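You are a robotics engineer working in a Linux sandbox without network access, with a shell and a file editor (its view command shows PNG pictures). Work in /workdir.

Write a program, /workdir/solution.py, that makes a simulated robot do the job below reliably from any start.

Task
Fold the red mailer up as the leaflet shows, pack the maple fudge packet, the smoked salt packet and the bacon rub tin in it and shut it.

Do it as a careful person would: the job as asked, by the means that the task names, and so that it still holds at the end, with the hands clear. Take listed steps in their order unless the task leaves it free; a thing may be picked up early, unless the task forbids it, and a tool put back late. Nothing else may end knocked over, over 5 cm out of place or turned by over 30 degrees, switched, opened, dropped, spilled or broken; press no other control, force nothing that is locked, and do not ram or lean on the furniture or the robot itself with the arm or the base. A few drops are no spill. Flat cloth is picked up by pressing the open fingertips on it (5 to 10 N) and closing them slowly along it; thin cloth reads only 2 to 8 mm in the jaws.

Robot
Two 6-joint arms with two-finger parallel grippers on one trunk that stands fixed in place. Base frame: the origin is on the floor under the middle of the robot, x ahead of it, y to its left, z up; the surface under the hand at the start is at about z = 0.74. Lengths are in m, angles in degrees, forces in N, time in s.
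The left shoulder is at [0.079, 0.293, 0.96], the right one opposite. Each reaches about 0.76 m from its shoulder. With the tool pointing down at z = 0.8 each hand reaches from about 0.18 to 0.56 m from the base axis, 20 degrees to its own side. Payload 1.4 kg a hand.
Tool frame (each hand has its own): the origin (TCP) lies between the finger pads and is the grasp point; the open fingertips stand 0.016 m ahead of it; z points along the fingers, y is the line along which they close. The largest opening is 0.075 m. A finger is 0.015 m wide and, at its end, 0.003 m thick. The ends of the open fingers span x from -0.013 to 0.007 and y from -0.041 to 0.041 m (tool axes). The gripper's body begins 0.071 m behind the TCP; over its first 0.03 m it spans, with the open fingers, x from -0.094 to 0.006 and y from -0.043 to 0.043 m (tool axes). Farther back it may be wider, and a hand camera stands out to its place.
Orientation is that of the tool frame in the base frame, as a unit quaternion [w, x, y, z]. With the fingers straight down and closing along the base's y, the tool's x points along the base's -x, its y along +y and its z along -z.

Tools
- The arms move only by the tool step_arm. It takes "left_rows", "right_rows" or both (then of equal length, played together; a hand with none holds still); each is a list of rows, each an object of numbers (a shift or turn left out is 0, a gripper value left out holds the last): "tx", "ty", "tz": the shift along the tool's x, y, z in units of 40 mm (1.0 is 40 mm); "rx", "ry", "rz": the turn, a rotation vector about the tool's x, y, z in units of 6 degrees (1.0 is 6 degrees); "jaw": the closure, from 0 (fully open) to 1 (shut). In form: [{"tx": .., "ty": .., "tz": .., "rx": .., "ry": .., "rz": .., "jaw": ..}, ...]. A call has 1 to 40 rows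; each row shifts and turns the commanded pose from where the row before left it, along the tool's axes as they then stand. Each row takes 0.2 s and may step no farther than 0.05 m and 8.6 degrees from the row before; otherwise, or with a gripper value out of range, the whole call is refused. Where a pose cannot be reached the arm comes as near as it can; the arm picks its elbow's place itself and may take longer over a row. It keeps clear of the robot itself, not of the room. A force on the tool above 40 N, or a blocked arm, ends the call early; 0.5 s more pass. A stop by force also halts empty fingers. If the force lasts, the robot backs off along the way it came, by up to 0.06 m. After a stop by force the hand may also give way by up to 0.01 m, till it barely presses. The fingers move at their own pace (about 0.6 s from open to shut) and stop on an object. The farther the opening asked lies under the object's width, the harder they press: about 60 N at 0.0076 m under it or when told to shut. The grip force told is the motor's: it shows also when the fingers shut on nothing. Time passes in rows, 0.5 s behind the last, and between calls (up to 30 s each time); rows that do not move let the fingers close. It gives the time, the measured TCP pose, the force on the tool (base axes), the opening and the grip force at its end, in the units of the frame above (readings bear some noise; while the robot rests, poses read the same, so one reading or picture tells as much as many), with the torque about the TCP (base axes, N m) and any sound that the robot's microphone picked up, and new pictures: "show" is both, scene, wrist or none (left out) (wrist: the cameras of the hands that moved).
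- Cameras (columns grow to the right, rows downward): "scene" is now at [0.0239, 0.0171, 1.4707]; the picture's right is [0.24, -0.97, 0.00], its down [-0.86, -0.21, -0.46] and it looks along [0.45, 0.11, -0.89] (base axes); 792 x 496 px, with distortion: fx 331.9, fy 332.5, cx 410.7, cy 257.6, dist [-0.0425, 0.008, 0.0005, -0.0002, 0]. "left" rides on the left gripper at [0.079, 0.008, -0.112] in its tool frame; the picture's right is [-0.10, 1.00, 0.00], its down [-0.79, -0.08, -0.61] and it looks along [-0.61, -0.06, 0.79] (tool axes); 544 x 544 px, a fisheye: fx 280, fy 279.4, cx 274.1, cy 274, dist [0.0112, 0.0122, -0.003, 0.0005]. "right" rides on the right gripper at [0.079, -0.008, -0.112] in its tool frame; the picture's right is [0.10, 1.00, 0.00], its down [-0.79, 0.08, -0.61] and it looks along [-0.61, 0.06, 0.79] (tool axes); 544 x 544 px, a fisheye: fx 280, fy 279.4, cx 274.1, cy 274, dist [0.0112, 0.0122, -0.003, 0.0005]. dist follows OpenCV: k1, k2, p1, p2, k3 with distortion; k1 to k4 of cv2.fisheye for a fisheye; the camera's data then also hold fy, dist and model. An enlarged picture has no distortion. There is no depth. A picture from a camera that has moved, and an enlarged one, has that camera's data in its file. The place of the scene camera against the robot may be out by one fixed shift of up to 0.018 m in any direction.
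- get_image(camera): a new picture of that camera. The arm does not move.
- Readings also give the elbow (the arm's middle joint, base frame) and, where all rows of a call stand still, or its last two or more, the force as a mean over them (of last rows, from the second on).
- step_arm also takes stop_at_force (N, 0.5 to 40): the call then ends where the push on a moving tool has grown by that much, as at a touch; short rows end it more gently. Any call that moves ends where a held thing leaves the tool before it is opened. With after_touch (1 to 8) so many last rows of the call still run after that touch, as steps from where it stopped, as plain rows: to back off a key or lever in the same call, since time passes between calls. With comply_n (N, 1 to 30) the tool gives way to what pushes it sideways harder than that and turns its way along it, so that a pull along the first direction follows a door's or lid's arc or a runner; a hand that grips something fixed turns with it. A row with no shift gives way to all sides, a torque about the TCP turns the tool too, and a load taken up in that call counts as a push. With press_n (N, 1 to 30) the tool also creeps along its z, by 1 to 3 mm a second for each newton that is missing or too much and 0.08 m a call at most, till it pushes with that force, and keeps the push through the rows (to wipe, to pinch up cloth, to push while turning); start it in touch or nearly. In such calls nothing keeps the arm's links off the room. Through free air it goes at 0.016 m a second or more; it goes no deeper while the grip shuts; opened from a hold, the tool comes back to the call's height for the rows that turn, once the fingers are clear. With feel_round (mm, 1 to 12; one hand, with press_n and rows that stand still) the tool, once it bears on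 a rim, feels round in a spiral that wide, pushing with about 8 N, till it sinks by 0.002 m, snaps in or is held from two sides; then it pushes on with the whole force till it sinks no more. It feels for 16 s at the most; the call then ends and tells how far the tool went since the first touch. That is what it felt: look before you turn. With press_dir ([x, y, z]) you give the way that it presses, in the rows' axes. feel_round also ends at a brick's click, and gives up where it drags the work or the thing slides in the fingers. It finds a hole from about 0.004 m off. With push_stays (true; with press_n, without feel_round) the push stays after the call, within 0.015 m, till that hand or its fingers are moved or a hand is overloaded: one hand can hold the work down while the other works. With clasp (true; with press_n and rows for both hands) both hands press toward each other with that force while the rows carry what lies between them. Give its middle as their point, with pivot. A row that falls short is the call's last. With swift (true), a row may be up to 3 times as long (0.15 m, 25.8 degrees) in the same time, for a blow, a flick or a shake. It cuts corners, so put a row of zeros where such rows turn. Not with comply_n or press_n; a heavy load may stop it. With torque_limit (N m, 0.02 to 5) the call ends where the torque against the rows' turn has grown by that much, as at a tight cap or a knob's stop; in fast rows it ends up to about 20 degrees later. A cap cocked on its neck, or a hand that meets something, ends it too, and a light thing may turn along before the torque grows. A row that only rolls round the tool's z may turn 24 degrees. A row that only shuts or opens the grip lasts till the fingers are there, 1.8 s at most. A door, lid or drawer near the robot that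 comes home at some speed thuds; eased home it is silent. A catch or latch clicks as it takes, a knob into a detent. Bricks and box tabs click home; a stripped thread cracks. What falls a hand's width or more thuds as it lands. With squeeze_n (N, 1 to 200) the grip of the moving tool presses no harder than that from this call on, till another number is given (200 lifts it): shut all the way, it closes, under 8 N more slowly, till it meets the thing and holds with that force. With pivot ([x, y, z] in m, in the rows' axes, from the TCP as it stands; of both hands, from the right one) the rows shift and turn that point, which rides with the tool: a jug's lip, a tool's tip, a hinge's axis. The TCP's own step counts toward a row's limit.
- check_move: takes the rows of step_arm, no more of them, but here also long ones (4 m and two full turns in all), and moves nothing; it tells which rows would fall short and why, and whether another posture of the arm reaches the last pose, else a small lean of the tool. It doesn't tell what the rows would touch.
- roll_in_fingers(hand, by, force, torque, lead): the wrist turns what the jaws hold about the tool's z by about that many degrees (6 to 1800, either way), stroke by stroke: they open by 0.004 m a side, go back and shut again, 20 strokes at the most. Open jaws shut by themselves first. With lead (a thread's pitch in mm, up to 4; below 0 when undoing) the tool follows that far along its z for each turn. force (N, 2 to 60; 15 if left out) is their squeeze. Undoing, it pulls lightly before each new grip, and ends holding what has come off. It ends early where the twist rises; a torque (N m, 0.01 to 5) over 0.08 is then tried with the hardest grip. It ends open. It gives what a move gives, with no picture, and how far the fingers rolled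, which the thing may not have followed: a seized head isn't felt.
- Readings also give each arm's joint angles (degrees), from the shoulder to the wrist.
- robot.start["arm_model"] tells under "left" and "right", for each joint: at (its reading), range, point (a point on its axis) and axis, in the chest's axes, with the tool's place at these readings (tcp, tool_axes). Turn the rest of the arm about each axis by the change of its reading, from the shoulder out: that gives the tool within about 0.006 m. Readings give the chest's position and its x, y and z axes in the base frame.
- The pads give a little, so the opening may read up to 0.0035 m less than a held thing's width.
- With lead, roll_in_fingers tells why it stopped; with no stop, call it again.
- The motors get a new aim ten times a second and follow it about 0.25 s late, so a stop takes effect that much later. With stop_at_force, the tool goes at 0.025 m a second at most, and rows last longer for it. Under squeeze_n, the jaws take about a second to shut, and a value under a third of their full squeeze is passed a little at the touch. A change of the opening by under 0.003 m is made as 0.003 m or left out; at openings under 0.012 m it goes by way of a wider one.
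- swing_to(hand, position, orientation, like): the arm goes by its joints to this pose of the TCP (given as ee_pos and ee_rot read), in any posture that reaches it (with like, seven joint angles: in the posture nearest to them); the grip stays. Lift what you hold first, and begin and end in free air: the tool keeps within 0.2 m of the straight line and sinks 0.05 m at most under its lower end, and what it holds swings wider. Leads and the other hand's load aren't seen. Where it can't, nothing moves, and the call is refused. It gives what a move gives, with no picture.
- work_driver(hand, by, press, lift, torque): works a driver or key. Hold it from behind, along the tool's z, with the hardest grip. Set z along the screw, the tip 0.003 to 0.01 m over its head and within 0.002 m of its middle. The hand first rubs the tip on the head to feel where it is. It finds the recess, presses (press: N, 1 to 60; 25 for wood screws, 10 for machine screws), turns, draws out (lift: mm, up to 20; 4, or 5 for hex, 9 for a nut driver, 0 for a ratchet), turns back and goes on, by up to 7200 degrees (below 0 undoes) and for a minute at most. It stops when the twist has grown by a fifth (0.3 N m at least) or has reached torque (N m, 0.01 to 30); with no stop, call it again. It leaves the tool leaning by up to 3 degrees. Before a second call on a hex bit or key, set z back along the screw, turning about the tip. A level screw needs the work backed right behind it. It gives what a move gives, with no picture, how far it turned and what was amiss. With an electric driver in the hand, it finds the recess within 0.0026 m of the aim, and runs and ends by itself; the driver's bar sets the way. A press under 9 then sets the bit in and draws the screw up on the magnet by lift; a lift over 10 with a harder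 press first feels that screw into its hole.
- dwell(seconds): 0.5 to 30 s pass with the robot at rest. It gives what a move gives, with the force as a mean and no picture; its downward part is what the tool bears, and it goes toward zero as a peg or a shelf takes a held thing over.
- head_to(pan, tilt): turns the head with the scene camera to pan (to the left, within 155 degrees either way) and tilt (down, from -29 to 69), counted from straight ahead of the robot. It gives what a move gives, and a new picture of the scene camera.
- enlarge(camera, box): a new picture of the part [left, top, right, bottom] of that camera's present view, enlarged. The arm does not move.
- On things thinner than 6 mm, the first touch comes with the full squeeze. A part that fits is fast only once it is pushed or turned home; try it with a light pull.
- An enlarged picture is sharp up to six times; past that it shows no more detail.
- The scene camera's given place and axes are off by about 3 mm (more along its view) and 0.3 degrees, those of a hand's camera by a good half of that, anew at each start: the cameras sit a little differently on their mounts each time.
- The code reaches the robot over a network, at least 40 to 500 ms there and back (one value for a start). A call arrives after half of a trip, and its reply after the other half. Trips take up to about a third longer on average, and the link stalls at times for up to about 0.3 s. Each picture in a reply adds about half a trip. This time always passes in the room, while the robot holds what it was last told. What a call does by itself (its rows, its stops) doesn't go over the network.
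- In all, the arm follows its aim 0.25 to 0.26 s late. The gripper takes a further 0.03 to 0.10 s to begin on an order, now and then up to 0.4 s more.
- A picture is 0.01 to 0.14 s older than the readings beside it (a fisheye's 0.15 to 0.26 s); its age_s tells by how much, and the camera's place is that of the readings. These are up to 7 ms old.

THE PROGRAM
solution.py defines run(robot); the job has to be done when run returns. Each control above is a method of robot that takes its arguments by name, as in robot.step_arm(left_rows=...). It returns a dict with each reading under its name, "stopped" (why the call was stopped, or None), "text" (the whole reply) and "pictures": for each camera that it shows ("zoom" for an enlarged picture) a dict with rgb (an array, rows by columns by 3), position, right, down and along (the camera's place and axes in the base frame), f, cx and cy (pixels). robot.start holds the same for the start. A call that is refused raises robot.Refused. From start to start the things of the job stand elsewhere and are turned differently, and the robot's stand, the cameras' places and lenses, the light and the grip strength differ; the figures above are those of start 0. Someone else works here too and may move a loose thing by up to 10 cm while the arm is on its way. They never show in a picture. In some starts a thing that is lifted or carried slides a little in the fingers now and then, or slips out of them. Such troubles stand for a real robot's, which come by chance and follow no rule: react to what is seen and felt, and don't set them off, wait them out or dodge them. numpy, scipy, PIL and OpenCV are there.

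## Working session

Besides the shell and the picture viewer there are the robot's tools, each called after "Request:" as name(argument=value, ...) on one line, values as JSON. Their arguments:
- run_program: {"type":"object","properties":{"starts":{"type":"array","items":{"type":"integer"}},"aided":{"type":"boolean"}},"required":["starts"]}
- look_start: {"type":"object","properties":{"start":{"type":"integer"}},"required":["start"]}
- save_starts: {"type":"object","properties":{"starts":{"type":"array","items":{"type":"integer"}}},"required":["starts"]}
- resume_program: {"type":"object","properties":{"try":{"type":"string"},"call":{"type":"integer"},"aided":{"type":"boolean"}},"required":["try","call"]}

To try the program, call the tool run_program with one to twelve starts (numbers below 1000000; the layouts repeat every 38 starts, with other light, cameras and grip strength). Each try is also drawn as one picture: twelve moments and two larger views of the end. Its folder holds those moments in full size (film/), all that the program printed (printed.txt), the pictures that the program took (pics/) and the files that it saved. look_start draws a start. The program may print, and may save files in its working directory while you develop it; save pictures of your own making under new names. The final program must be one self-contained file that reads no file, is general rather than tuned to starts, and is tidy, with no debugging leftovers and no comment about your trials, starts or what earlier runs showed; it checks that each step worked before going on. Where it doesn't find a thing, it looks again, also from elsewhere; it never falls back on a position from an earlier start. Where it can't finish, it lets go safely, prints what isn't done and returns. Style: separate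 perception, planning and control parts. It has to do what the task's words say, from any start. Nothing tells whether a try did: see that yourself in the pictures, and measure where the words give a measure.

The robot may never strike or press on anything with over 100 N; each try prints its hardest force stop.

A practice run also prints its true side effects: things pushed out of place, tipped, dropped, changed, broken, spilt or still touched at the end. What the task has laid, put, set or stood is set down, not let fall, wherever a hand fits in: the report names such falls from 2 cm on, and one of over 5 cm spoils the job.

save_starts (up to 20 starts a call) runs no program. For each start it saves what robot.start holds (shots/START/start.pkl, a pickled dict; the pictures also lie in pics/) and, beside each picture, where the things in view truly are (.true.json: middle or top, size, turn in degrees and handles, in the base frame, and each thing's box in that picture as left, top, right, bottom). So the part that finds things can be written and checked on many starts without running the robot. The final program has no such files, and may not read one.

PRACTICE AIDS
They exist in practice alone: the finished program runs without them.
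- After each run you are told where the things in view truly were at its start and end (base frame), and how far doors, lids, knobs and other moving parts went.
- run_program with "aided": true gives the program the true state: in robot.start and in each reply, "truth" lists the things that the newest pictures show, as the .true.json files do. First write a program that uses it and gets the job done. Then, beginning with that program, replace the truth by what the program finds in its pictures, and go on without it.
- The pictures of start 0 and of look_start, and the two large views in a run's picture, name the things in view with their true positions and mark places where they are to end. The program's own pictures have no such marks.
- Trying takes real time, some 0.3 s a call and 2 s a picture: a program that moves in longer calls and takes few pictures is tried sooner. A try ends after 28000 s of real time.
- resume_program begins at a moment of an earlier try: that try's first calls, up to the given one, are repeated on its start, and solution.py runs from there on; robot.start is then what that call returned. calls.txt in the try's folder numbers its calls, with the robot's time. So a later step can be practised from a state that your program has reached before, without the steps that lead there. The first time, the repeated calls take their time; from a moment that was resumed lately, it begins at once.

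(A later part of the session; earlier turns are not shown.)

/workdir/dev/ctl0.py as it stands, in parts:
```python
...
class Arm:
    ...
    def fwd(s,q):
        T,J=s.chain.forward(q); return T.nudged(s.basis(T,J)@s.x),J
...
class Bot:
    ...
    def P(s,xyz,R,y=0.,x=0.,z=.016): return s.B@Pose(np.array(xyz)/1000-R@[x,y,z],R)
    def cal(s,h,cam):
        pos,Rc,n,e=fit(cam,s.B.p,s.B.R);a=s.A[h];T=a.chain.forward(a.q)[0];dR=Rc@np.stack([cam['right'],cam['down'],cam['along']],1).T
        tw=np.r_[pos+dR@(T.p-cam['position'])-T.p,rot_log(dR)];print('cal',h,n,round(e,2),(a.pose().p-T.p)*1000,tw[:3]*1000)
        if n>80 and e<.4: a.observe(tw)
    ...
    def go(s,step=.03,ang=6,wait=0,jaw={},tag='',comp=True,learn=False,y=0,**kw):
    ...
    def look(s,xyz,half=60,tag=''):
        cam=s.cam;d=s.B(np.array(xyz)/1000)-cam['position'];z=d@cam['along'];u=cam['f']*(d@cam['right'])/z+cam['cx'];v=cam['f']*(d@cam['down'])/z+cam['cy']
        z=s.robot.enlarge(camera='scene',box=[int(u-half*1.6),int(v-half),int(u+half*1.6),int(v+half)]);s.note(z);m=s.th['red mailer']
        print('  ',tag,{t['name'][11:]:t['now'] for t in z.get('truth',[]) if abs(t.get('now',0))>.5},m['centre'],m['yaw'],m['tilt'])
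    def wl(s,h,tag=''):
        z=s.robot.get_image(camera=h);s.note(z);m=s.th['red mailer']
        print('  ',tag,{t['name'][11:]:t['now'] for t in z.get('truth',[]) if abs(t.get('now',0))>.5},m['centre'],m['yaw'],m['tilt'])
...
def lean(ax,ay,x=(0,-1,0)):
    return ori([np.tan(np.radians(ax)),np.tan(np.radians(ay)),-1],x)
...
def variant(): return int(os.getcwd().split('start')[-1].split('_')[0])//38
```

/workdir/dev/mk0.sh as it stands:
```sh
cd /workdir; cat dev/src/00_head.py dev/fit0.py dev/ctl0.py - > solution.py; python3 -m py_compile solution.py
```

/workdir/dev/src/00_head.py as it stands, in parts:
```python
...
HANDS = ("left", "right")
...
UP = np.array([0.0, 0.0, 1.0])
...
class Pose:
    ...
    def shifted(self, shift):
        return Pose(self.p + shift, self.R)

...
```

Request:
run_program(starts=[17,55,93,131], aided=true)

```text
start 17: the program ran to its end; ended at 42 s after 20 calls; force stops 0; side effects: gift box is still touched; gift box right front ear is still touched; picture: runs/013_start17/film.png
truly, at the start (base frame, m): red mailer middle [0.456, 0.002, 0.741], turned -93.0 degrees; maple fudge packet middle [0.568, 0.217, 0.749], turned 133.0 degrees; red mailer inside top [0.46, 0.002, 0.743], turned -93.0 degrees; smoked salt packet middle [0.448, 0.338, 0.749], turned -59.0 degrees; bacon rub tin middle [0.681, -0.278, 0.749], turned 152.0 degrees; red mailer right front ear middle [0.364, -0.114, 0.741], turned to -0.0 degrees (shut 90.0, open 0.0); red mailer left front ear middle [0.375, 0.126, 0.741], turned to -0.0 degrees (shut 90.0, open 0.0); red mailer left inner wall middle [0.465, 0.201, 0.741], turned to 0.0 degrees (shut 90.0, open 0.0); red mailer left wall top middle [0.464, 0.167,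 0.741], turned to 0.0 degrees (shut 90.0, open 0.0); red mailer front wall middle [0.369, 0.006, 0.741], turned to 0.0 degrees (shut 90.0, open 0.0); red mailer right outer wall middle [0.45, -0.128, 0.741], turned to -0.0 degrees (shut 90.0, open 0.0); red mailer right wall top middle [0.449, -0.163, 0.741], turned to 0.0 degrees (shut 90.0, open 0.0); red mailer left outer wall middle [0.462, 0.132, 0.741], turned to -0.0 degrees (shut 90.0, open 0.0); red mailer right inner wall middle [0.447, -0.197, 0.741], turned to 0.0 degrees (shut 90.0, open 0.0); red mailer right back ear middle [0.537, -0.122, 0.741], turned to 0.0 degrees (shut 90.0, open 0.0); red mailer left back ear middle [0.548, 0.118, 0.741], turned to 0.0 degrees (shut 90.0, open 0.0)
truly, at the end (base frame, m): red mailer middle [0.456, 0.002, 0.741], turned -93.0 degrees; maple fudge packet middle [0.568, 0.217, 0.749], turned 133.0 degrees; red mailer inside top [0.46, 0.002, 0.743], turned -93.0 degrees; smoked salt packet middle [0.448, 0.338, 0.749], turned -59.0 degrees; bacon rub tin middle [0.681, -0.278, 0.749], turned 152.0 degrees; red mailer right front ear middle [0.365, -0.091, 0.766], turned to 84.3 degrees (shut 90.0, open 0.0); red mailer front wall middle [0.369, 0.006, 0.741], turned to 0.0 degrees (shut 90.0, open 0.0); red mailer back wall middle [0.544, -0.002, 0.741], turned to 0.0 degrees (shut 90.0, open 0.0); red mailer left outer wall middle [0.462, 0.132, 0.742], turned to 0.0 degrees (shut 90.0, open 0.0); red mailer left back ear middle [0.548, 0.118, 0.742], turned to 0.0 degrees (shut 90.0, open 0.0); red mailer left wall top middle [0.464, 0.167, 0.742], turned to -0.0 degrees (shut 90.0, open 0.0); red mailer right outer wall middle [0.45, -0.128, 0.741], turned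 to 0.0 degrees (shut 90.0, open 0.0); red mailer left front ear middle [0.375, 0.126, 0.741], turned to 0.0 degrees (shut 90.0, open 0.0); red mailer right wall top middle [0.448, -0.163, 0.742], turned to -0.0 degrees (shut 90.0, open 0.0); red mailer left inner wall middle [0.466, 0.201, 0.742], turned to -0.0 degrees (shut 90.0, open 0.0); red mailer lid middle [0.63, -0.006, 0.742], turned to -0.0 degrees (shut 90.0, open 0.0)
truly, parts that move: red mailer right front ear turns from 90 (shut) to 0 (open) degrees: -0 at the start, -0 to 149.5 on the way, 84.3 at the end; red mailer left front ear turns from 90 (shut) to 0 (open) degrees: -0 at the start, -0 to -0 on the way, 0 at the end; red mailer left inner wall turns from 90 (shut) to 0 (open) degrees: 0 at the start, 0 to 0 on the way, -0 at the end; red mailer left wall top turns from 90 (shut) to 0 (open) degrees: 0 at the start, 0 to 0 on the way, -0 at the end; red mailer front wall turns from 90 (shut) to 0 (open) degrees: 0 at the start, 0 to 0.1 on the way, 0 at the end; red mailer right outer wall turns from 90 (shut) to 0 (open) degrees: -0 at the start, -0 to -0 on the way, 0 at the end; red mailer right wall top turns from 90 (shut) to 0 (open) degrees: 0 at the start, 0 to 0 on the way, -0 at the end; red mailer left outer wall turns from 90 (shut) to 0 (open) degrees: -0 at the start, -0 to -0 on the way, 0 at the end

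start 55: the program ran to its end; ended at 49 s after 20 calls; force stops 0; side effects: gift box is still touched; picture: runs/013_start55/film.png
truly, at the start (base frame, m): red mailer middle [0.456, 0.002, 0.741], turned -93.0 degrees; maple fudge packet middle [0.568, 0.217, 0.749], turned 133.0 degrees; red mailer inside top [0.46, 0.002, 0.743], turned -93.0 degrees; smoked salt packet middle [0.449, 0.338, 0.749], turned -59.0 degrees; bacon rub tin middle [0.681, -0.279, 0.749], turned 152.0 degrees; red mailer right front ear middle [0.364, -0.114, 0.741], turned to -0.0 degrees (shut 90.0, open 0.0); red mailer front wall middle [0.369, 0.006, 0.741], turned to 0.0 degrees (shut 90.0, open 0.0); red mailer right outer wall middle [0.45, -0.128, 0.741], turned to -0.0 degrees (shut 90.0, open 0.0); red mailer right wall top middle [0.449, -0.163, 0.741], turned to 0.0 degrees (shut 90.0, open 0.0); copper coil middle [0.379, 0.619, 0.757], turned -90.0 degrees; red mailer right inner wall middle [0.447, -0.197, 0.741], turned to 0.0 degrees (shut 90.0, open 0.0); coil rest middle [0.379, 0.619, 0.747], turned -90.0 degrees; red mailer right back ear middle [0.537, -0.122, 0.741], turned to 0.0 degrees (shut 90.0, open 0.0); red mailer left front ear middle [0.375, 0.126, 0.741], turned to -0.0 degrees (shut 90.0, open 0.0); red mailer back wall middle [0.544, -0.002, 0.741], turned to -0.0 degrees (shut 90.0, open 0.0); red mailer left outer wall middle [0.462, 0.132, 0.741], turned to -0.0 degrees (shut 90.0, open 0.0)
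truly, at the end (base frame, m): red mailer middle [0.459, 0.0, 0.741], turned -91.0 degrees; maple fudge packet middle [0.568, 0.217, 0.749], turned 133.0 degrees; red mailer inside top [0.463, 0.0, 0.743], turned -91.0 degrees; bacon rub tin middle [0.681, -0.279, 0.749], turned 152.0 degrees; red mailer left outer wall middle [0.462, 0.13, 0.742], turned to 0.0 degrees (shut 90.0, open 0.0); red mailer back wall middle [0.547, -0.002, 0.742], turned to 0.1 degrees (shut 90.0, open 0.0); red mailer front wall middle [0.371, 0.001, 0.742], turned to 0.0 degrees (shut 90.0, open 0.0); red mailer left back ear middle [0.548, 0.118, 0.742], turned to 0.0 degrees (shut 90.0, open 0.0); red mailer right outer wall middle [0.457, -0.13, 0.742], turned to 0.6 degrees (shut 90.0, open 0.0); red mailer right front ear middle [0.37, -0.119, 0.742], turned to -0.0 degrees (shut 90.0, open 0.0); red mailer left wall top middle [0.462, 0.165, 0.742], turned to -0.0 degrees (shut 90.0, open 0.0); red mailer left front ear middle [0.375, 0.121, 0.742], turned to 0.0 degrees (shut 90.0, open 0.0); red mailer right wall top middle [0.456, -0.165, 0.742], turned to -0.0 degrees (shut 90.0, open 0.0); red mailer left inner wall middle [0.463, 0.199, 0.742], turned to -0.0 degrees (shut 90.0, open 0.0); red mailer right back ear middle [0.544, -0.122, 0.742], turned to 0.0 degrees (shut 90.0, open 0.0); red mailer lid middle [0.634, -0.003, 0.742], turned to -0.1 degrees (shut 90.0, open 0.0)
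truly, parts that move: red mailer right front ear turns from 90 (shut) to 0 (open) degrees: -0 at the start, -0 to -0 on the way, -0 at the end; red mailer front wall turns from 90 (shut) to 0 (open) degrees: 0 at the start, 0 to 5.3 on the way, 0 at the end; red mailer right outer wall turns from 90 (shut) to 0 (open) degrees: -0 at the start, -0 to 0.7 on the way, 0.6 at the end; red mailer right wall top turns from 90 (shut) to 0 (open) degrees: 0 at the start, 0 to 0 on the way, -0 at the end; red mailer right inner wall turns from 90 (shut) to 0 (open) degrees: 0 at the start, 0 to 0 on the way, 0 at the end; red mailer right back ear turns from 90 (shut) to 0 (open) degrees: 0 at the start, 0 to 0 on the way, 0 at the end; red mailer left front ear turns from 90 (shut) to 0 (open) degrees: -0 at the start, -0 to -0 on the way, 0 at the end; red mailer back wall turns from 90 (shut) to 0 (open) degrees: -0 at the start, -0 to 0.1 on the way, 0.1 at the end

start 93: the program ran to its end; ended at 30 s after 17 calls; force stops 0; side effects: gift box is still touched; picture: runs/013_start93/film.png
truly, at the start (base frame, m): red mailer middle [0.456, 0.002, 0.741], turned -93.0 degrees; maple fudge packet middle [0.568, 0.217, 0.749], turned 133.0 degrees; red mailer inside top [0.46, 0.002, 0.743], turned -93.0 degrees; smoked salt packet middle [0.448, 0.338, 0.749], turned -59.0 degrees; bacon rub tin middle [0.681, -0.278, 0.749], turned 152.0 degrees; red mailer right front ear middle [0.364, -0.114, 0.741], turned to -0.0 degrees (shut 90.0, open 0.0); red mailer front wall middle [0.369, 0.006, 0.741], turned to 0.0 degrees (shut 90.0, open 0.0); red mailer right outer wall middle [0.45, -0.128, 0.741], turned to -0.0 degrees (shut 90.0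, open 0.0); red mailer left front ear middle [0.375, 0.126, 0.741], turned to -0.0 degrees (shut 90.0, open 0.0); red mailer right wall top middle [0.449, -0.163, 0.741], turned to 0.0 degrees (shut 90.0, open 0.0); red mailer right inner wall middle [0.447, -0.197, 0.741], turned to 0.0 degrees (shut 90.0, open 0.0); red mailer left inner wall middle [0.465, 0.201, 0.741], turned to 0.0 degrees (shut 90.0, open 0.0); red mailer left wall top middle [0.464, 0.167, 0.741], turned to 0.0 degrees (shut 90.0, open 0.0); red mailer left outer wall middle [0.462, 0.132, 0.741], turned to -0.0 degrees (shut 90.0, open 0.0); red mailer right back ear middle [0.537, -0.122, 0.741], turned to 0.0 degrees (shut 90.0, open 0.0); red mailer back wall middle [0.544, -0.002, 0.741], turned to -0.0 degrees (shut 90.0, open 0.0)
truly, at the end (base frame, m): red mailer middle [0.456, 0.002, 0.741], turned -93.0 degrees; maple fudge packet middle [0.568, 0.217, 0.749], turned 133.0 degrees; red mailer inside top [0.46, 0.002, 0.743], turned -93.0 degrees; smoked salt packet middle [0.448, 0.338, 0.749], turned -59.0 degrees; bacon rub tin middle [0.681, -0.278, 0.749], turned 152.0 degrees; red mailer right inner wall middle [0.447, -0.197, 0.742], turned to 0.7 degrees (shut 90.0, open 0.0); red mailer right wall top middle [0.448, -0.163, 0.742], turned to 0.5 degrees (shut 90.0, open 0.0); red mailer right outer wall middle [0.45, -0.128, 0.741], turned to 0.0 degrees (shut 90.0, open 0.0); red mailer back wall middle [0.544, -0.002, 0.741], turned to 0.0 degrees (shut 90.0, open 0.0); red mailer left outer wall middle [0.462, 0.132, 0.741], turned to 0.0 degrees (shut 90.0, open 0.0); red mailer left back ear middle [0.548, 0.118, 0.742], turned to 0.0 degrees (shut 90.0, open 0.0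); red mailer front wall middle [0.368, 0.006, 0.742], turned to 0.0 degrees (shut 90.0, open 0.0); red mailer left wall top middle [0.464, 0.167, 0.742], turned to -0.0 degrees (shut 90.0, open 0.0); red mailer right back ear middle [0.537, -0.122, 0.742], turned to 0.0 degrees (shut 90.0, open 0.0); red mailer right front ear middle [0.364, -0.114, 0.742], turned to -0.0 degrees (shut 90.0, open 0.0); red mailer left front ear middle [0.375, 0.126, 0.742], turned to 0.0 degrees (shut 90.0, open 0.0)
truly, parts that move: red mailer right front ear turns from 90 (shut) to 0 (open) degrees: -0 at the start, -0 to -0 on the way, -0 at the end; red mailer front wall turns from 90 (shut) to 0 (open) degrees: 0 at the start, 0 to 0 on the way, 0 at the end; red mailer right outer wall turns from 90 (shut) to 0 (open) degrees: -0 at the start, -0 to 5.8 on the way, 0 at the end; red mailer left front ear turns from 90 (shut) to 0 (open) degrees: -0 at the start, -0 to -0 on the way, 0 at the end; red mailer right wall top turns from 90 (shut) to 0 (open) degrees: 0 at the start, 0 to 3.7 on the way, 0.5 at the end; red mailer right inner wall turns from 90 (shut) to 0 (open) degrees: 0 at the start, 0 to 3.3 on the way, 0.7 at the end; red mailer left inner wall turns from 90 (shut) to 0 (open) degrees: 0 at the start, 0 to 0 on the way, 0 at the end; red mailer left wall top turns from 90 (shut) to 0 (open) degrees: 0 at the start, 0 to 0 on the way, -0 at the end

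start 131: the program ran to its end; ended at 43 s after 17 calls; force stops 1, the hardest at 40 N; side effects: gift box is still touched; picture: runs/013_start131/film.png
truly, at the start (base frame, m): red mailer middle [0.456, 0.002, 0.741], turned -93.0 degrees; maple fudge packet middle [0.568, 0.217, 0.749], turned 133.0 degrees; red mailer inside top [0.46, 0.002, 0.743], turned -93.0 degrees; smoked salt packet middle [0.449, 0.338, 0.749], turned -59.0 degrees; bacon rub tin middle [0.681, -0.279, 0.749], turned 152.0 degrees; red mailer left front ear middle [0.375, 0.126, 0.741], turned to -0.0 degrees (shut 90.0, open 0.0); red mailer right front ear middle [0.364, -0.114, 0.741], turned to -0.0 degrees (shut 90.0, open 0.0); red mailer left wall top middle [0.464, 0.167, 0.741], turned to 0.0 degrees (shut 90.0, open 0.0); red mailer left outer wall middle [0.462, 0.132, 0.741], turned to -0.0 degrees (shut 90.0, open 0.0); red mailer left inner wall middle [0.466, 0.201, 0.741], turned to 0.0 degrees (shut 90.0, open 0.0); red mailer front wall middle [0.369, 0.006, 0.741], turned to 0.0 degrees (shut 90.0, open 0.0); red mailer right outer wall middle [0.45, -0.128, 0.741], turned to -0.0 degrees (shut 90.0, open 0.0); red mailer right wall top middle [0.449, -0.163, 0.741], turned to 0.0 degrees (shut 90.0, open 0.0); red mailer right inner wall middle [0.447, -0.197, 0.741], turned to 0.0 degrees (shut 90.0, open 0.0); red mailer left back ear middle [0.548, 0.118, 0.741], turned to 0.0 degrees (shut 90.0, open 0.0); red mailer right back ear middle [0.537, -0.122, 0.741], turned to 0.0 degrees (shut 90.0, open 0.0)
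truly, at the end (base frame, m): red mailer middle [0.456, 0.002, 0.741], turned -93.0 degrees; maple fudge packet middle [0.568, 0.217, 0.749], turned 133.0 degrees; red mailer inside top [0.46, 0.002, 0.743], turned -93.0 degrees; smoked salt packet middle [0.449, 0.338, 0.749], turned -59.0 degrees; bacon rub tin middle [0.681, -0.279, 0.749], turned 152.0 degrees; red mailer right lid wing middle [0.626, -0.117, 0.742], turned to -0.0 degrees (shut 90.0, open 0.0); red mailer left outer wall middle [0.462, 0.132, 0.742], turned to 0.0 degrees (shut 90.0, open 0.0); red mailer back wall middle [0.544, -0.002, 0.741], turned to 0.0 degrees (shut 90.0, open 0.0); red mailer right back ear middle [0.537, -0.122, 0.742], turned to 0.0 degrees (shut 90.0, open 0.0); red mailer left back ear middle [0.548, 0.117, 0.742], turned to 0.0 degrees (shut 90.0, open 0.0); red mailer lid middle [0.631, -0.006, 0.742], turned to 0.0 degrees (shut 90.0, open 0.0); red mailer front wall middle [0.369, 0.006, 0.742], turned to 0.0 degrees (shut 90.0, open 0.0); red mailer left wall top middle [0.464, 0.166, 0.742], turned to -0.0 degrees (shut 90.0, open 0.0); red mailer left front ear middle [0.375, 0.126, 0.742], turned to 0.0 degrees (shut 90.0, open 0.0); red mailer tuck flap middle [0.713, -0.01, 0.742], turned to -0.0 degrees (shut 90.0, open 0.0); red mailer left inner wall middle [0.466, 0.201, 0.742], turned to -0.0 degrees (shut 90.0, open 0.0)
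truly, parts that move: red mailer left front ear turns from 90 (shut) to 0 (open) degrees: -0 at the start, -0 to -0 on the way, 0 at the end; red mailer right front ear turns from 90 (shut) to 0 (open) degrees: -0 at the start, -0 to -0 on the way, -0 at the end; red mailer left wall top turns from 90 (shut) to 0 (open) degrees: 0 at the start, 0 to 0 on the way, -0 at the end; red mailer left outer wall turns from 90 (shut) to 0 (open) degrees: -0 at the start, -0 to -0 on the way, 0 at the end; red mailer left inner wall turns from 90 (shut) to 0 (open) degrees: 0 at the start, 0 to 0 on the way, -0 at the end; red mailer front wall turns from 90 (shut) to 0 (open) degrees: 0 at the start, 0 to 0 on the way, 0 at the end; red mailer right outer wall turns from 90 (shut) to 0 (open) degrees: -0 at the start, -0 to -0 on the way, 0 at the end; red mailer right wall top turns from 90 (shut) to 0 (open) degrees: 0 at the start, 0 to 0 on the way, -0 at the end
```

```bash
cd /workdir; for s in 17 55 93 131; do echo == $s; grep -v ^cal runs/013_start$s/log.txt | sed 's/ right//;s/  */ /g' | cut -c1-170; done
```

```text
== 17
push 10.1 tip [147. -85.5 0.1] goal [147. -84. -0.] dq [ 0. -0.1 0.1 -0.4 0.2 -0.2] 
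unload 11.2 tip [147. -85.5 0.2] goal [147. -84. -0.] dq [ 0. -0.1 0.1 -0.4 0.2 -0.2] 
unload 12.2 tip [146.8 -85.6 0.3] goal [147. -84. 0.9] dq [ 0. -0.3 0.2 -0.4 0.3 -0.2] 
lift12 13.5 tip [146.6 -85.5 7.9] goal [145.9 -84. 10.8] dq [ 0.2 -0.4 -0.2 0.3 0.4 -0.2] rfe=8.1
lift24 14.9 tip [143.7 -85.5 19.3] goal [142.5 -84. 21.2] dq [ 0.3 -0.1 -0.3 0.2 0.4 0. ] rfe=21.2
lift36 16.3 tip [138.1 -85.5 30.3] goal [137.1 -84. 30.6] dq [ 0.2 -0.1 -0. -0.3 0.4 -0. ] rfe=34.6
lift48 17.7 tip [130.1 -85.9 40. ] goal [129.8 -84. 38.6] dq [ 0.1 0.3 -0.2 -0.3 0.4 -0.4] rfe=48.4
lift60 19.1 tip [120.6 -86.2 47. ] goal [121. -84. 45.] dq [-0. 0.4 -0.2 -0.3 0.3 -0.3] rfe=62.1
deep 20.6 tip [101.5 -85.8 53.2] goal [105.9 -84. 40.6] dq [-0.1 1.4 0.8 -1.8 1.1 -0.5] rfe=84.7
to90 22.2 tip [ 83.3 -85.4 51.8] goal [ 95. -84. 40.] dq [-0.5 1. 1.3 -1.2 1.9 -0.8] rfe=105.6
back 24.4 tip [144.5 -85.6 21.8] goal [129.6 -84. 20. ] dq [ 0.9 0.3 -0.5 -1.5 -1.7 0.8] rfe=23.8
to110 28.4 tip [ 68.3 -85.5 45.2] goal [ 81.3 -84. 37.6] dq [-0.6 1. 0.3 0.4 1.9 -1.1] rfe=124.5
back 30.6 tip [129. -85.1 42.8] goal [120.7 -84. 30.6] dq [ 0.6 2. -0.5 -1.9 -0.8 0.4] rfe=53.1
to125 34.2 tip [ 63.4 -84.1 34.4] goal [ 72.1 -84. 32.8] dq [-0.4 -0. 0.6 0.3 1.1 -0.6] rfe=137.6
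back 36.5 tip [114.6 -86.5 32.8] goal [111.9 -84. 36.3] dq [ 0. -0.4 -0.4 0. -0.3 -0.3] rfe=72.8
to140 40.1 tip [ 60.8 -80.4 24.5] goal [ 64.4 -84. 25.7] dq [ 0. 0.1 -0.2 1.3 0.1 -0.5] rfe=149.5
back 42.3 tip [104.5 -86.6 38.1] goal [101.9 -84. 39.4] dq [-0.1 -0. -0.4 -0.2 -0.3 0. ] rfe=84.3
== 55
push 12.7 tip [ 39.5 -117.3 -1.8] goal [ 40. -118.5 0. ] dq [ 0.2 -0.2 -0. 0.5 0.2 0.3] 
unload 13.9 tip [ 39.6 -117.1 -1.7] goal [ 40. -118.5 0. ] dq [ 0.2 -0.2 0. 0.4 0.2 0.3] 
unload 15.0 tip [ 40. -116.9 0.1] goal [ 40. -118.5 1.1] dq [ 0.2 -0.2 0.2 0.2 0.2 0.4] fw=1.6
lift12 16.6 tip [ 39.9 -116.2 4.9] goal [ 40. -117.1 12.9] dq [ 0.2 -1.1 0.1 1. 0.3 0.5] fw=5.3
lift24 18.1 tip [ 25.6 -57.9 39.4] goal [ 40. -113.1 25.2] dq [ 1.8 1.4 1.7 7.3 -4.7 2.3] 
lift36 19.6 tip [ 21.3 -43.6 48.8] goal [ 40. -106.7 36.4] dq [ 1.8 1.1 1.6 9.8 -5.5 2.4] 
lift48 21.1 tip [ 24.5 -36.8 52.4] goal [ 40. -98. 46.1] dq [ 1.8 0.8 0.6 10.7 -5.4 2.5] 
lift60 22.7 tip [ 27.2 -30.7 52.9] goal [ 40. -87.5 53.7] dq [ 1.6 -0. 0.4 10.4 -5.1 2.4] 
deep 24.2 tip [ 28.6 -26.9 59.9] goal [ 40. -70. 50.2] dq [ 1.1 1. 1.1 6.7 -3.6 1.6] 
to90 25.9 tip [ 31.5 -16.7 57. ] goal [ 40. -56.5 50. ] dq [ 1. 1.1 0.2 6.8 -3.6 1.6] 
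back 28.4 tip [ 42.1 -100.5 22. ] goal [ 40. -99.8 25. ] dq [ 0.2 -0.6 0.3 -0.4 0.1 0.1] 
to110 32.7 tip [32.6 -4. 47.1] goal [ 40. -39.4 47. ] dq [ 1. 0.2 0.2 6.6 -2.6 1.6] 
back 35.3 tip [ 42.1 -90.1 35.1] goal [ 40. -88.6 38.3] dq [ 0.1 -0.4 -0.1 -0.1 0.2 0.2] 
to125 39.3 tip [33.4 0.7 35.6] goal [ 40. -27.8 41. ] dq [ 0.7 0.1 -0.9 6.6 -2.1 1.3] 
back 41.9 tip [ 41.5 -78.8 42.6] goal [ 40. -77.6 45.3] dq [ 0.1 -0.3 -0.2 0.1 0.1 0. ] 
to140 46.1 tip [34.8 1. 21.9] goal [ 40. -18.2 32.1] dq [ 0.4 -0.2 -1.5 5.8 -1.2 0.8] 
back 48.6 tip [ 40.8 -67.8 46.2] goal [ 40. -65.2 49.2] dq [-0. -0.5 0. -0.3 0.2 -0.1] 
== 93
push 11.7 tip [231.7 -0.5 0.2] goal [230.3 0. 0. ] dq [ 0.1 -0. 0.1 -0.2 -0.1 -0.1] 
unload 13.2 tip [227.4 -0.8 0.3] goal [230.3 0. 0. ] dq [-0.1 -0.1 0.3 -0.3 0.6 -0.4] 
unload 14.5 tip [227.1 -0.6 1.2] goal [230.3 0. 2.3] dq [-0.1 -0.2 0.1 0.1 0.7 -0.4] 
z5 l4 15.6 tip [227.3 -0.5 2.2] goal [230.3 0. 5. ] dq [-0.1 -0.5 0.3 0.1 0.6 -0.4] 
z10 l4 16.9 tip [227.3 -0.2 8.5] goal [229.3 -0. 10. ] dq [ 0. -0.5 0.5 -0.3 0.6 -0.3] rwt=1.0 row=2.5
z15 l4 18.2 tip [226.8 -0.5 13.7] goal [228.8 -0. 15. ] dq [ 0. -0.4 0.4 -0.3 0.6 -0.3] riw=1.7 rwt=2.1 row=3.8
z18 l15 19.9 tip [227.4 -0.8 16.9] goal [228.3 -0. 18. ] dq [-0.4 0.1 -0.4 0.4 -0.7 -0.5] riw=2.5 rwt=2.8 row=4.7
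z21 l30 21.8 tip [226.6 -1.3 20.8] goal [227.3 0. 21. ] dq [-0.4 0.3 -0.4 0.3 -0.9 -0.7] riw=3.3 rwt=3.7 row=5.8
z24 l45 23.7 tip [216.6 -0.1 29. ] goal [226.3 0. 24. ] dq [-0.8 0.3 0. 0.1 1.4 -1. ] 
z26 l58 25.4 tip [216.3 -0.6 31.1] goal [225.3 0. 26. ] dq [-0.9 0.3 -0. 0.1 1. -1.3] 
 {'right inner wall': 0.7} [0.456, 0.002, 0.741] -93.0 0
 {'right inner wall': 0.7} [0.456, 0.002, 0.741] -93.0 0
in 28.8 tip [193.2 -0.8 18.7] goal [195.3 0. 12. ] dq [ 0.1 0.5 -0. -0.9 1.4 0.6] 
 {'right inner wall': 0.7} [0.456, 0.002, 0.741] -93.0 0
== 131
miss 0.02498302607027695 [15.1 73.6 29.9 59.9 91.9 20.6]
miss 0.023771536272925133 [15.4 90.9 3.7 69.2 92. 20.8]
miss 0.04322791702043511 [17.2 79.8 26.6 56.6 91.9 22.7]
push 14.7 tip [132.6 135.3 -12.3] goal [155.5 146.3 -3. ] dq [-1.8 -3.3 5. -2.9 2.2 -0.7] 
miss 0.04322791554856232 [17.2 79.8 26.6 56.6 91.9 22.7]
unload 16.3 tip [125.3 151.7 1.2] goal [155.5 146.3 -3. ] dq [-1.8 -1.5 3.7 0.8 2.3 -0.8] 
miss 0.04329417607052213 [17.2 79.7 26.6 56.7 91.9 22.7]
unload 17.7 tip [124.3 154.9 5.9] goal [155.5 146.3 -2.2] dq [-1.8 0.4 0.7 3.1 2.4 -0.8] 
miss 0.042094291693733916 [17.2 90.4 3.7 68.9 91.9 22.7]
z5 l4 21.7 tip [125.9 155.4 11. ] goal [156.1 144.6 1.5] dq [ -1.6 9.7 -18.2 12.5 2.4 -0.7] rlw=-1.0
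miss 0.04427909840301027 [17.3 78.7 26.6 57.6 92. 22.8]
STOP stopped in row 6 (right hand): the force on the tool passed its limit at 40 N (the readings are from after the stop); the commanded pose is now the measured one
z10 l4 23.8 tip [129.8 146. 1.1] goal [129.8 146. 1.1] dq [0. 0. 0. 0. 0. 0.] rlw=-1.0
miss 0.04486420598687597 [17.3 78.2 26.6 58.1 92. 22.8]
z15 l4 27.7 tip [132.9 141.8 20.5] goal [154.6 144.9 10.7] dq [-1.4 1.3 -0.3 0.1 2.4 -0.7] rlw=-1.0
miss 0.02277513105853853 [14.1 89. 3.7 66. 81.3 24.1]
z18 l15 31.9 tip [128.9 151. 4.7] goal [146.9 160.2 15. ] dq [ -1.1 8.4 -19.3 9.6 2.5 -0.6] rlw=-1.0
miss 0.006989636906221067 [ 9.7 78.5 26.6 49.4 66.5 26.8]
z21 l30 35.0 tip [122.4 168.6 9.3] goal [140.1 176.6 20.3] dq [-1.2 -0.3 -2.2 2.1 2.2 -0.3] 
z24 l45 36.8 tip [124.8 168.8 13. ] goal [137.3 185. 24. ] dq [-1.2 0.8 -3.6 -0.1 0.9 -0.3] 
miss 0.10254241872813778 [ 2.2 93.8 3.7 52.6 38.2 33.4]
z26 l58 38.4 tip [126.4 171.5 29.6] goal [138.4 178.3 30.9] dq [ -1.1 11.7 -24.3 11.8 0.6 -0.2] 
 {} [0.456, 0.002, 0.741] -93.0 0
 {} [0.456, 0.002, 0.741] -93.0 0
miss 0.0982271220917444 [ 5.1 95.7 3.7 47.7 40. 37.3]
in 41.8 tip [112.4 173.6 8.3] goal [108.5 178.9 16.2] dq [ 0.3 11.2 -24.3 11.1 0.2 0.2] 
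 {} [0.456, 0.002, 0.741] -93.0 0
```

```bash
cd /workdir; sh dev/mk0.sh <<'E'
def run(robot):
    sys.stdout=open('log.txt','w',buffering=1)
    b=Bot(robot);P=b.P;v=variant()
    for h in HANDS: b.cal(h,robot.start['pictures'][h])
    RL=lean(35,-10);y=-.039;RR=lean(-4,0);o=np.array([1,0,0])
    if v==0: H=np.array([95,-84,0]);r=52;N=5
    else: RR=lean(0,4,(1,0,0));y=.039;H=np.array([[40,40,80][v-1],-56.5,0]);o=np.array([0,-1,0]);r=62;N=[12,6,8][v-1]
    hold=np.array([-40,20,0])
    b.go(left=P(hold+UP*70,RL),right=P(H+o*(r+10)+UP*50,RR,y),jaw={'left':1},wait=2,learn=True,show='wrist')
    for h in HANDS: b.cal(h,b.r['pictures'][h])
    b.go(left=P(hold+UP*12,RL),right=P(H+o*(r+7)+UP*8,RR,y),wait=2,step=.01,learn=True,show='wrist',y=y)
    for h in HANDS: b.cal(h,b.r['pictures'][h])
    b.go(left=(P(hold+UP*3,RL),(5,-N*.7*(v>0),-25)),step=.004,wait=1)
    def arc(a,r,N,U,R=None):
        a=np.radians(a);d=o*np.cos(a)+UP*np.sin(a);t=UP*np.cos(a)-o*np.sin(a);return (P(d*r+H,RR if R is None else R,y),-d*N+t*U)
    b.go(right=[(P(H+o*(r+5),RR,y),(0,0,-4)),(P(H+o*r,RR,y),-o*N-UP*3)],step=.003,wait=1,tag='push',y=y,show='wrist')
    b.go(right=arc(0,r,N,-1),wait=1,tag='unload',y=y)
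    if v==0:
        def off(tag):
            T=b.A['right'].fwd(b.A['right'].goal)[0]
            b.go(right=[T.shifted(UP*.015),arc(70,75,0,0),arc(35,80,0,0)],step=.015,tag=tag,y=y,wait=1)
            a=b.th['right front ear']['now'];b.go(right=P(H+o*(60*np.cos(np.radians(a))+8)+UP*max(3,52*np.sin(np.radians(a))-15),RR,y),step=.015);return a
        b.go(right=[arc(a,r,N,2.5*min(1,a/34)) for a in range(3,50,3)],step=.008,tag='lift',y=y)
        T=b.A['right'].fwd(b.A['right'].goal)[0];b.go(right=T.shifted(b.B.R@o*.03),tag='off',wait=1);a=b.th['right front ear']['now']
        b.go(right=P(H+o*58+UP*3,RR,y),step=.015)
        for top,w in ((60,0),(90,0),(90,10),(120,0),(150,0),(175,0)):
            b.go(right=[P(H+o*52*np.cos(np.radians(k))+UP*(52*np.sin(np.radians(k))-12),RR,y) for k in np.arange(max(a,25),min(top,90)+1,8)]+[arc(k,38,0,3) for k in np.arange(90,top+1,7.5)],step=.008,tag='to%d'%top,y=y,wait=1)
            if w: b.robot.dwell(seconds=w)
            a=off('off')
        b.look(H,60)
    else:
        for a in (2,4,6,8,10,12,15,18,21,24,30,36):
            b.go(right=arc(a,r,N,min(a*.3,4)),step=.008,tag='lift%d'%(a),y=y);print('     F',b.B.R.T@b.r['right_contact_force'])
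            if b.th['front wall']['now']<1 and a>6: break
            if a in(8,12): b.wl('right');b.robot.enlarge(camera='right',box=[330,300,544,514])
E
```

```text
(no output)
```

Request:
run_program(starts=[17,55,93], aided=true)

```text
start 17: the program ran to its end; ended at 70 s after 28 calls; force stops 0; side effects: gift box is still touched; picture: runs/014_start17/film.png
truly, at the start (base frame, m): red mailer middle [0.456, 0.002, 0.741], turned -93.0 degrees; maple fudge packet middle [0.568, 0.217, 0.749], turned 133.0 degrees; red mailer inside top [0.46, 0.002, 0.743], turned -93.0 degrees; smoked salt packet middle [0.448, 0.338, 0.749], turned -59.0 degrees; bacon rub tin middle [0.681, -0.278, 0.749], turned 152.0 degrees; red mailer right front ear middle [0.364, -0.114, 0.741], turned to -0.0 degrees (shut 90.0, open 0.0); red mailer left front ear middle [0.375, 0.126, 0.741], turned to -0.0 degrees (shut 90.0, open 0.0); red mailer left inner wall middle [0.465, 0.201, 0.741], turned to 0.0 degrees (shut 90.0, open 0.0); red mailer left wall top middle [0.464, 0.167, 0.741], turned to 0.0 degrees (shut 90.0, open 0.0); red mailer front wall middle [0.369, 0.006, 0.741], turned to 0.0 degrees (shut 90.0, open 0.0); red mailer right outer wall middle [0.45, -0.128, 0.741], turned to -0.0 degrees (shut 90.0, open 0.0); red mailer right wall top middle [0.449, -0.163, 0.741], turned to 0.0 degrees (shut 90.0, open 0.0); red mailer left outer wall middle [0.462, 0.132, 0.741], turned to -0.0 degrees (shut 90.0, open 0.0); red mailer right inner wall middle [0.447, -0.197, 0.741], turned to 0.0 degrees (shut 90.0, open 0.0); red mailer right back ear middle [0.537, -0.122, 0.741], turned to 0.0 degrees (shut 90.0, open 0.0); red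 mailer left back ear middle [0.548, 0.118, 0.741], turned to 0.0 degrees (shut 90.0, open 0.0)
truly, at the end (base frame, m): red mailer middle [0.456, 0.002, 0.741], turned -93.0 degrees; maple fudge packet middle [0.568, 0.217, 0.749], turned 133.0 degrees; red mailer inside top [0.46, 0.002, 0.743], turned -93.0 degrees; smoked salt packet middle [0.448, 0.338, 0.749], turned -59.0 degrees; bacon rub tin middle [0.681, -0.278, 0.749], turned 152.0 degrees; red mailer right front ear middle [0.365, -0.088, 0.767], turned to 92.8 degrees (shut 90.0, open 0.0); red mailer front wall middle [0.369, 0.006, 0.741], turned to 0.0 degrees (shut 90.0, open 0.0); red mailer back wall middle [0.544, -0.002, 0.741], turned to 0.0 degrees (shut 90.0, open 0.0); red mailer left outer wall middle [0.462, 0.132, 0.742], turned to 0.0 degrees (shut 90.0, open 0.0); red mailer left back ear middle [0.548, 0.118, 0.742], turned to 0.0 degrees (shut 90.0, open 0.0); red mailer right outer wall middle [0.45, -0.128, 0.741], turned to 0.0 degrees (shut 90.0, open 0.0); red mailer left wall top middle [0.464, 0.166, 0.742], turned to -0.0 degrees (shut 90.0, open 0.0); red mailer left front ear middle [0.375, 0.126, 0.742], turned to 0.0 degrees (shut 90.0, open 0.0); red mailer right wall top middle [0.448, -0.163, 0.742], turned to -0.0 degrees (shut 90.0, open 0.0); red mailer left inner wall middle [0.466, 0.201, 0.742], turned to -0.0 degrees (shut 90.0, open 0.0); red mailer lid middle [0.63, -0.006, 0.742], turned to -0.0 degrees (shut 90.0, open 0.0)
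truly, parts that move: red mailer right front ear turns from 90 (shut) to 0 (open) degrees: -0 at the start, -0 to 172 on the way, 92.8 at the end; red mailer left front ear turns from 90 (shut) to 0 (open) degrees: -0 at the start, -0 to -0 on the way, 0 at the end; red mailer left inner wall turns from 90 (shut) to 0 (open) degrees: 0 at the start, 0 to 0 on the way, -0 at the end; red mailer left wall top turns from 90 (shut) to 0 (open) degrees: 0 at the start, 0 to 0 on the way, -0 at the end; red mailer front wall turns from 90 (shut) to 0 (open) degrees: 0 at the start, 0 to 0.3 on the way, 0 at the end; red mailer right outer wall turns from 90 (shut) to 0 (open) degrees: -0 at the start, -0 to -0 on the way, 0 at the end; red mailer right wall top turns from 90 (shut) to 0 (open) degrees: 0 at the start, 0 to 0 on the way, -0 at the end; red mailer left outer wall turns from 90 (shut) to 0 (open) degrees: -0 at the start, -0 to -0 on the way, 0 at the end

start 55: the program ran to its end; ended at 27 s after 21 calls; force stops 0; side effects: gift box is still touched; gift box front is still touched; picture: runs/014_start55/film.png
truly, at the start (base frame, m): red mailer middle [0.456, 0.002, 0.741], turned -93.0 degrees; maple fudge packet middle [0.568, 0.217, 0.749], turned 133.0 degrees; red mailer inside top [0.46, 0.002, 0.743], turned -93.0 degrees; smoked salt packet middle [0.449, 0.338, 0.749], turned -59.0 degrees; bacon rub tin middle [0.681, -0.279, 0.749], turned 152.0 degrees; red mailer right front ear middle [0.364, -0.114, 0.741], turned to -0.0 degrees (shut 90.0, open 0.0); red mailer front wall middle [0.369, 0.006, 0.741], turned to 0.0 degrees (shut 90.0, open 0.0); red mailer right outer wall middle [0.45, -0.128, 0.741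], turned to -0.0 degrees (shut 90.0, open 0.0); red mailer right wall top middle [0.449, -0.163, 0.741], turned to 0.0 degrees (shut 90.0, open 0.0); copper coil middle [0.379, 0.619, 0.757], turned -90.0 degrees; red mailer right inner wall middle [0.447, -0.197, 0.741], turned to 0.0 degrees (shut 90.0, open 0.0); coil rest middle [0.379, 0.619, 0.747], turned -90.0 degrees; red mailer right back ear middle [0.537, -0.122, 0.741], turned to 0.0 degrees (shut 90.0, open 0.0); red mailer left front ear middle [0.375, 0.126, 0.741], turned to -0.0 degrees (shut 90.0, open 0.0); red mailer back wall middle [0.544, -0.002, 0.741], turned to -0.0 degrees (shut 90.0, open 0.0); red mailer left outer wall middle [0.462, 0.132, 0.741], turned to -0.0 degrees (shut 90.0, open 0.0)
truly, at the end (base frame, m): red mailer middle [0.462, -0.002, 0.741], turned -89.0 degrees; maple fudge packet middle [0.568, 0.217, 0.749], turned 133.0 degrees; red mailer inside top [0.466, -0.002, 0.743], turned -89.0 degrees; bacon rub tin middle [0.681, -0.279, 0.749], turned 152.0 degrees; red mailer front wall middle [0.376, -0.004, 0.752], turned to 20.3 degrees (shut 90.0, open 0.0); red mailer right front ear middle [0.38, -0.124, 0.752], turned to -0.0 degrees (shut 90.0, open 0.0); red mailer left outer wall middle [0.46, 0.128, 0.741], turned to 0.0 degrees (shut 90.0, open 0.0); red mailer back wall middle [0.55, 0.0, 0.742], turned to 0.1 degrees (shut 90.0, open 0.0); red mailer left back ear middle [0.547, 0.119, 0.742], turned to 0.0 degrees (shut 90.0, open 0.0); red mailer left wall top middle [0.459, 0.163, 0.742], turned to -0.0 degrees (shut 90.0, open 0.0); red mailer left front ear middle [0.375, 0.116, 0.752], turned to 0.0 degrees (shut 90.0, open 0.0); red mailer right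 outer wall middle [0.465, -0.132, 0.742], turned to 0.5 degrees (shut 90.0, open 0.0); red mailer right wall top middle [0.465, -0.167, 0.742], turned to -0.0 degrees (shut 90.0, open 0.0); red mailer left inner wall middle [0.458, 0.197, 0.742], turned to -0.0 degrees (shut 90.0, open 0.0); red mailer lid middle [0.637, 0.001, 0.742], turned to -0.1 degrees (shut 90.0, open 0.0); red mailer left lid wing middle [0.635, 0.111, 0.742], turned to 0.0 degrees (shut 90.0, open 0.0)
truly, parts that move: red mailer right front ear turns from 90 (shut) to 0 (open) degrees: -0 at the start, -0 to -0 on the way, -0 at the end; red mailer front wall turns from 90 (shut) to 0 (open) degrees: 0 at the start, 0 to 20.3 on the way, 20.3 at the end; red mailer right outer wall turns from 90 (shut) to 0 (open) degrees: -0 at the start, -0 to 0.5 on the way, 0.5 at the end; red mailer right wall top turns from 90 (shut) to 0 (open) degrees: 0 at the start, 0 to 0 on the way, -0 at the end; red mailer right inner wall turns from 90 (shut) to 0 (open) degrees: 0 at the start, 0 to 0 on the way, 0 at the end; red mailer right back ear turns from 90 (shut) to 0 (open) degrees: 0 at the start, 0 to 0 on the way, 0 at the end; red mailer left front ear turns from 90 (shut) to 0 (open) degrees: -0 at the start, -0 to -0 on the way, 0 at the end; red mailer back wall turns from 90 (shut) to 0 (open) degrees: -0 at the start, -0 to 0.1 on the way, 0.1 at the end

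start 93: the program ran to its end; ended at 28 s after 19 calls; force stops 0; side effects: gift box is still touched; picture: runs/014_start93/film.png
truly, at the start (base frame, m): red mailer middle [0.456, 0.002, 0.741], turned -93.0 degrees; maple fudge packet middle [0.568, 0.217, 0.749], turned 133.0 degrees; red mailer inside top [0.46, 0.002, 0.743], turned -93.0 degrees; smoked salt packet middle [0.448, 0.338, 0.749], turned -59.0 degrees; bacon rub tin middle [0.681, -0.278, 0.749], turned 152.0 degrees; red mailer right front ear middle [0.364, -0.114, 0.741], turned to -0.0 degrees (shut 90.0, open 0.0); red mailer front wall middle [0.369, 0.006, 0.741], turned to 0.0 degrees (shut 90.0, open 0.0); red mailer right outer wall middle [0.45, -0.128, 0.741], turned to -0.0 degrees (shut 90.0, open 0.0); red mailer left front ear middle [0.375, 0.126, 0.741], turned to -0.0 degrees (shut 90.0, open 0.0); red mailer right wall top middle [0.449, -0.163, 0.741], turned to 0.0 degrees (shut 90.0, open 0.0); red mailer right inner wall middle [0.447, -0.197, 0.741], turned to 0.0 degrees (shut 90.0, open 0.0); red mailer left inner wall middle [0.465, 0.201, 0.741], turned to 0.0 degrees (shut 90.0, open 0.0); red mailer left wall top middle [0.464, 0.167, 0.741], turned to 0.0 degrees (shut 90.0, open 0.0); red mailer left outer wall middle [0.462, 0.132, 0.741], turned to -0.0 degrees (shut 90.0, open 0.0); red mailer right back ear middle [0.537, -0.122, 0.741], turned to 0.0 degrees (shut 90.0, open 0.0); red mailer back wall middle [0.544, -0.002, 0.741], turned to -0.0 degrees (shut 90.0, open 0.0)
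truly, at the end (base frame, m): red mailer middle [0.456, 0.002, 0.741], turned -93.0 degrees; maple fudge packet middle [0.568, 0.217, 0.749], turned 133.0 degrees; red mailer inside top [0.46, 0.002, 0.743], turned -93.0 degrees; bacon rub tin middle [0.681, -0.278, 0.749], turned 152.0 degrees; red mailer left outer wall middle [0.462, 0.132, 0.741], turned to 0.0 degrees (shut 90.0, open 0.0); red mailer front wall middle [0.369, 0.006, 0.741], turned to 0.0 degrees (shut 90.0, open 0.0); red mailer back wall middle [0.544, -0.002, 0.741], turned to 0.0 degrees (shut 90.0, open 0.0); red mailer left back ear middle [0.548, 0.118, 0.742], turned to 0.0 degrees (shut 90.0, open 0.0); red mailer left wall top middle [0.464, 0.166, 0.742], turned to -0.0 degrees (shut 90.0, open 0.0); red mailer right front ear middle [0.364, -0.114, 0.742], turned to 0.0 degrees (shut 90.0, open 0.0); red mailer right outer wall middle [0.451, -0.128, 0.741], turned to 0.0 degrees (shut 90.0, open 0.0); red mailer left front ear middle [0.375, 0.125, 0.741], turned to 0.0 degrees (shut 90.0, open 0.0); red mailer right wall top middle [0.449, -0.163, 0.742], turned to -0.0 degrees (shut 90.0, open 0.0); red mailer left inner wall middle [0.465, 0.201, 0.742], turned to -0.0 degrees (shut 90.0, open 0.0); red mailer right back ear middle [0.538, -0.122, 0.742], turned to 0.0 degrees (shut 90.0, open 0.0); red mailer lid middle [0.631, -0.006, 0.742], turned to -0.0 degrees (shut 90.0, open 0.0)
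truly, parts that move: red mailer right front ear turns from 90 (shut) to 0 (open) degrees: -0 at the start, -0 to -0 on the way, 0 at the end; red mailer front wall turns from 90 (shut) to 0 (open) degrees: 0 at the start, 0 to 11.9 on the way, 0 at the end; red mailer right outer wall turns from 90 (shut) to 0 (open) degrees: -0 at the start, -0 to -0 on the way, 0 at the end; red mailer left front ear turns from 90 (shut) to 0 (open) degrees: -0 at the start, -0 to -0 on the way, 0 at the end; red mailer right wall top turns from 90 (shut) to 0 (open) degrees: 0 at the start, 0 to 0 on the way, -0 at the end; red mailer right inner wall turns from 90 (shut) to 0 (open) degrees: 0 at the start, 0 to 0 on the way, 0 at the end; red mailer left inner wall turns from 90 (shut) to 0 (open) degrees: 0 at the start, 0 to 0 on the way, -0 at the end; red mailer left wall top turns from 90 (shut) to 0 (open) degrees: 0 at the start, 0 to 0 on the way, -0 at the end
```

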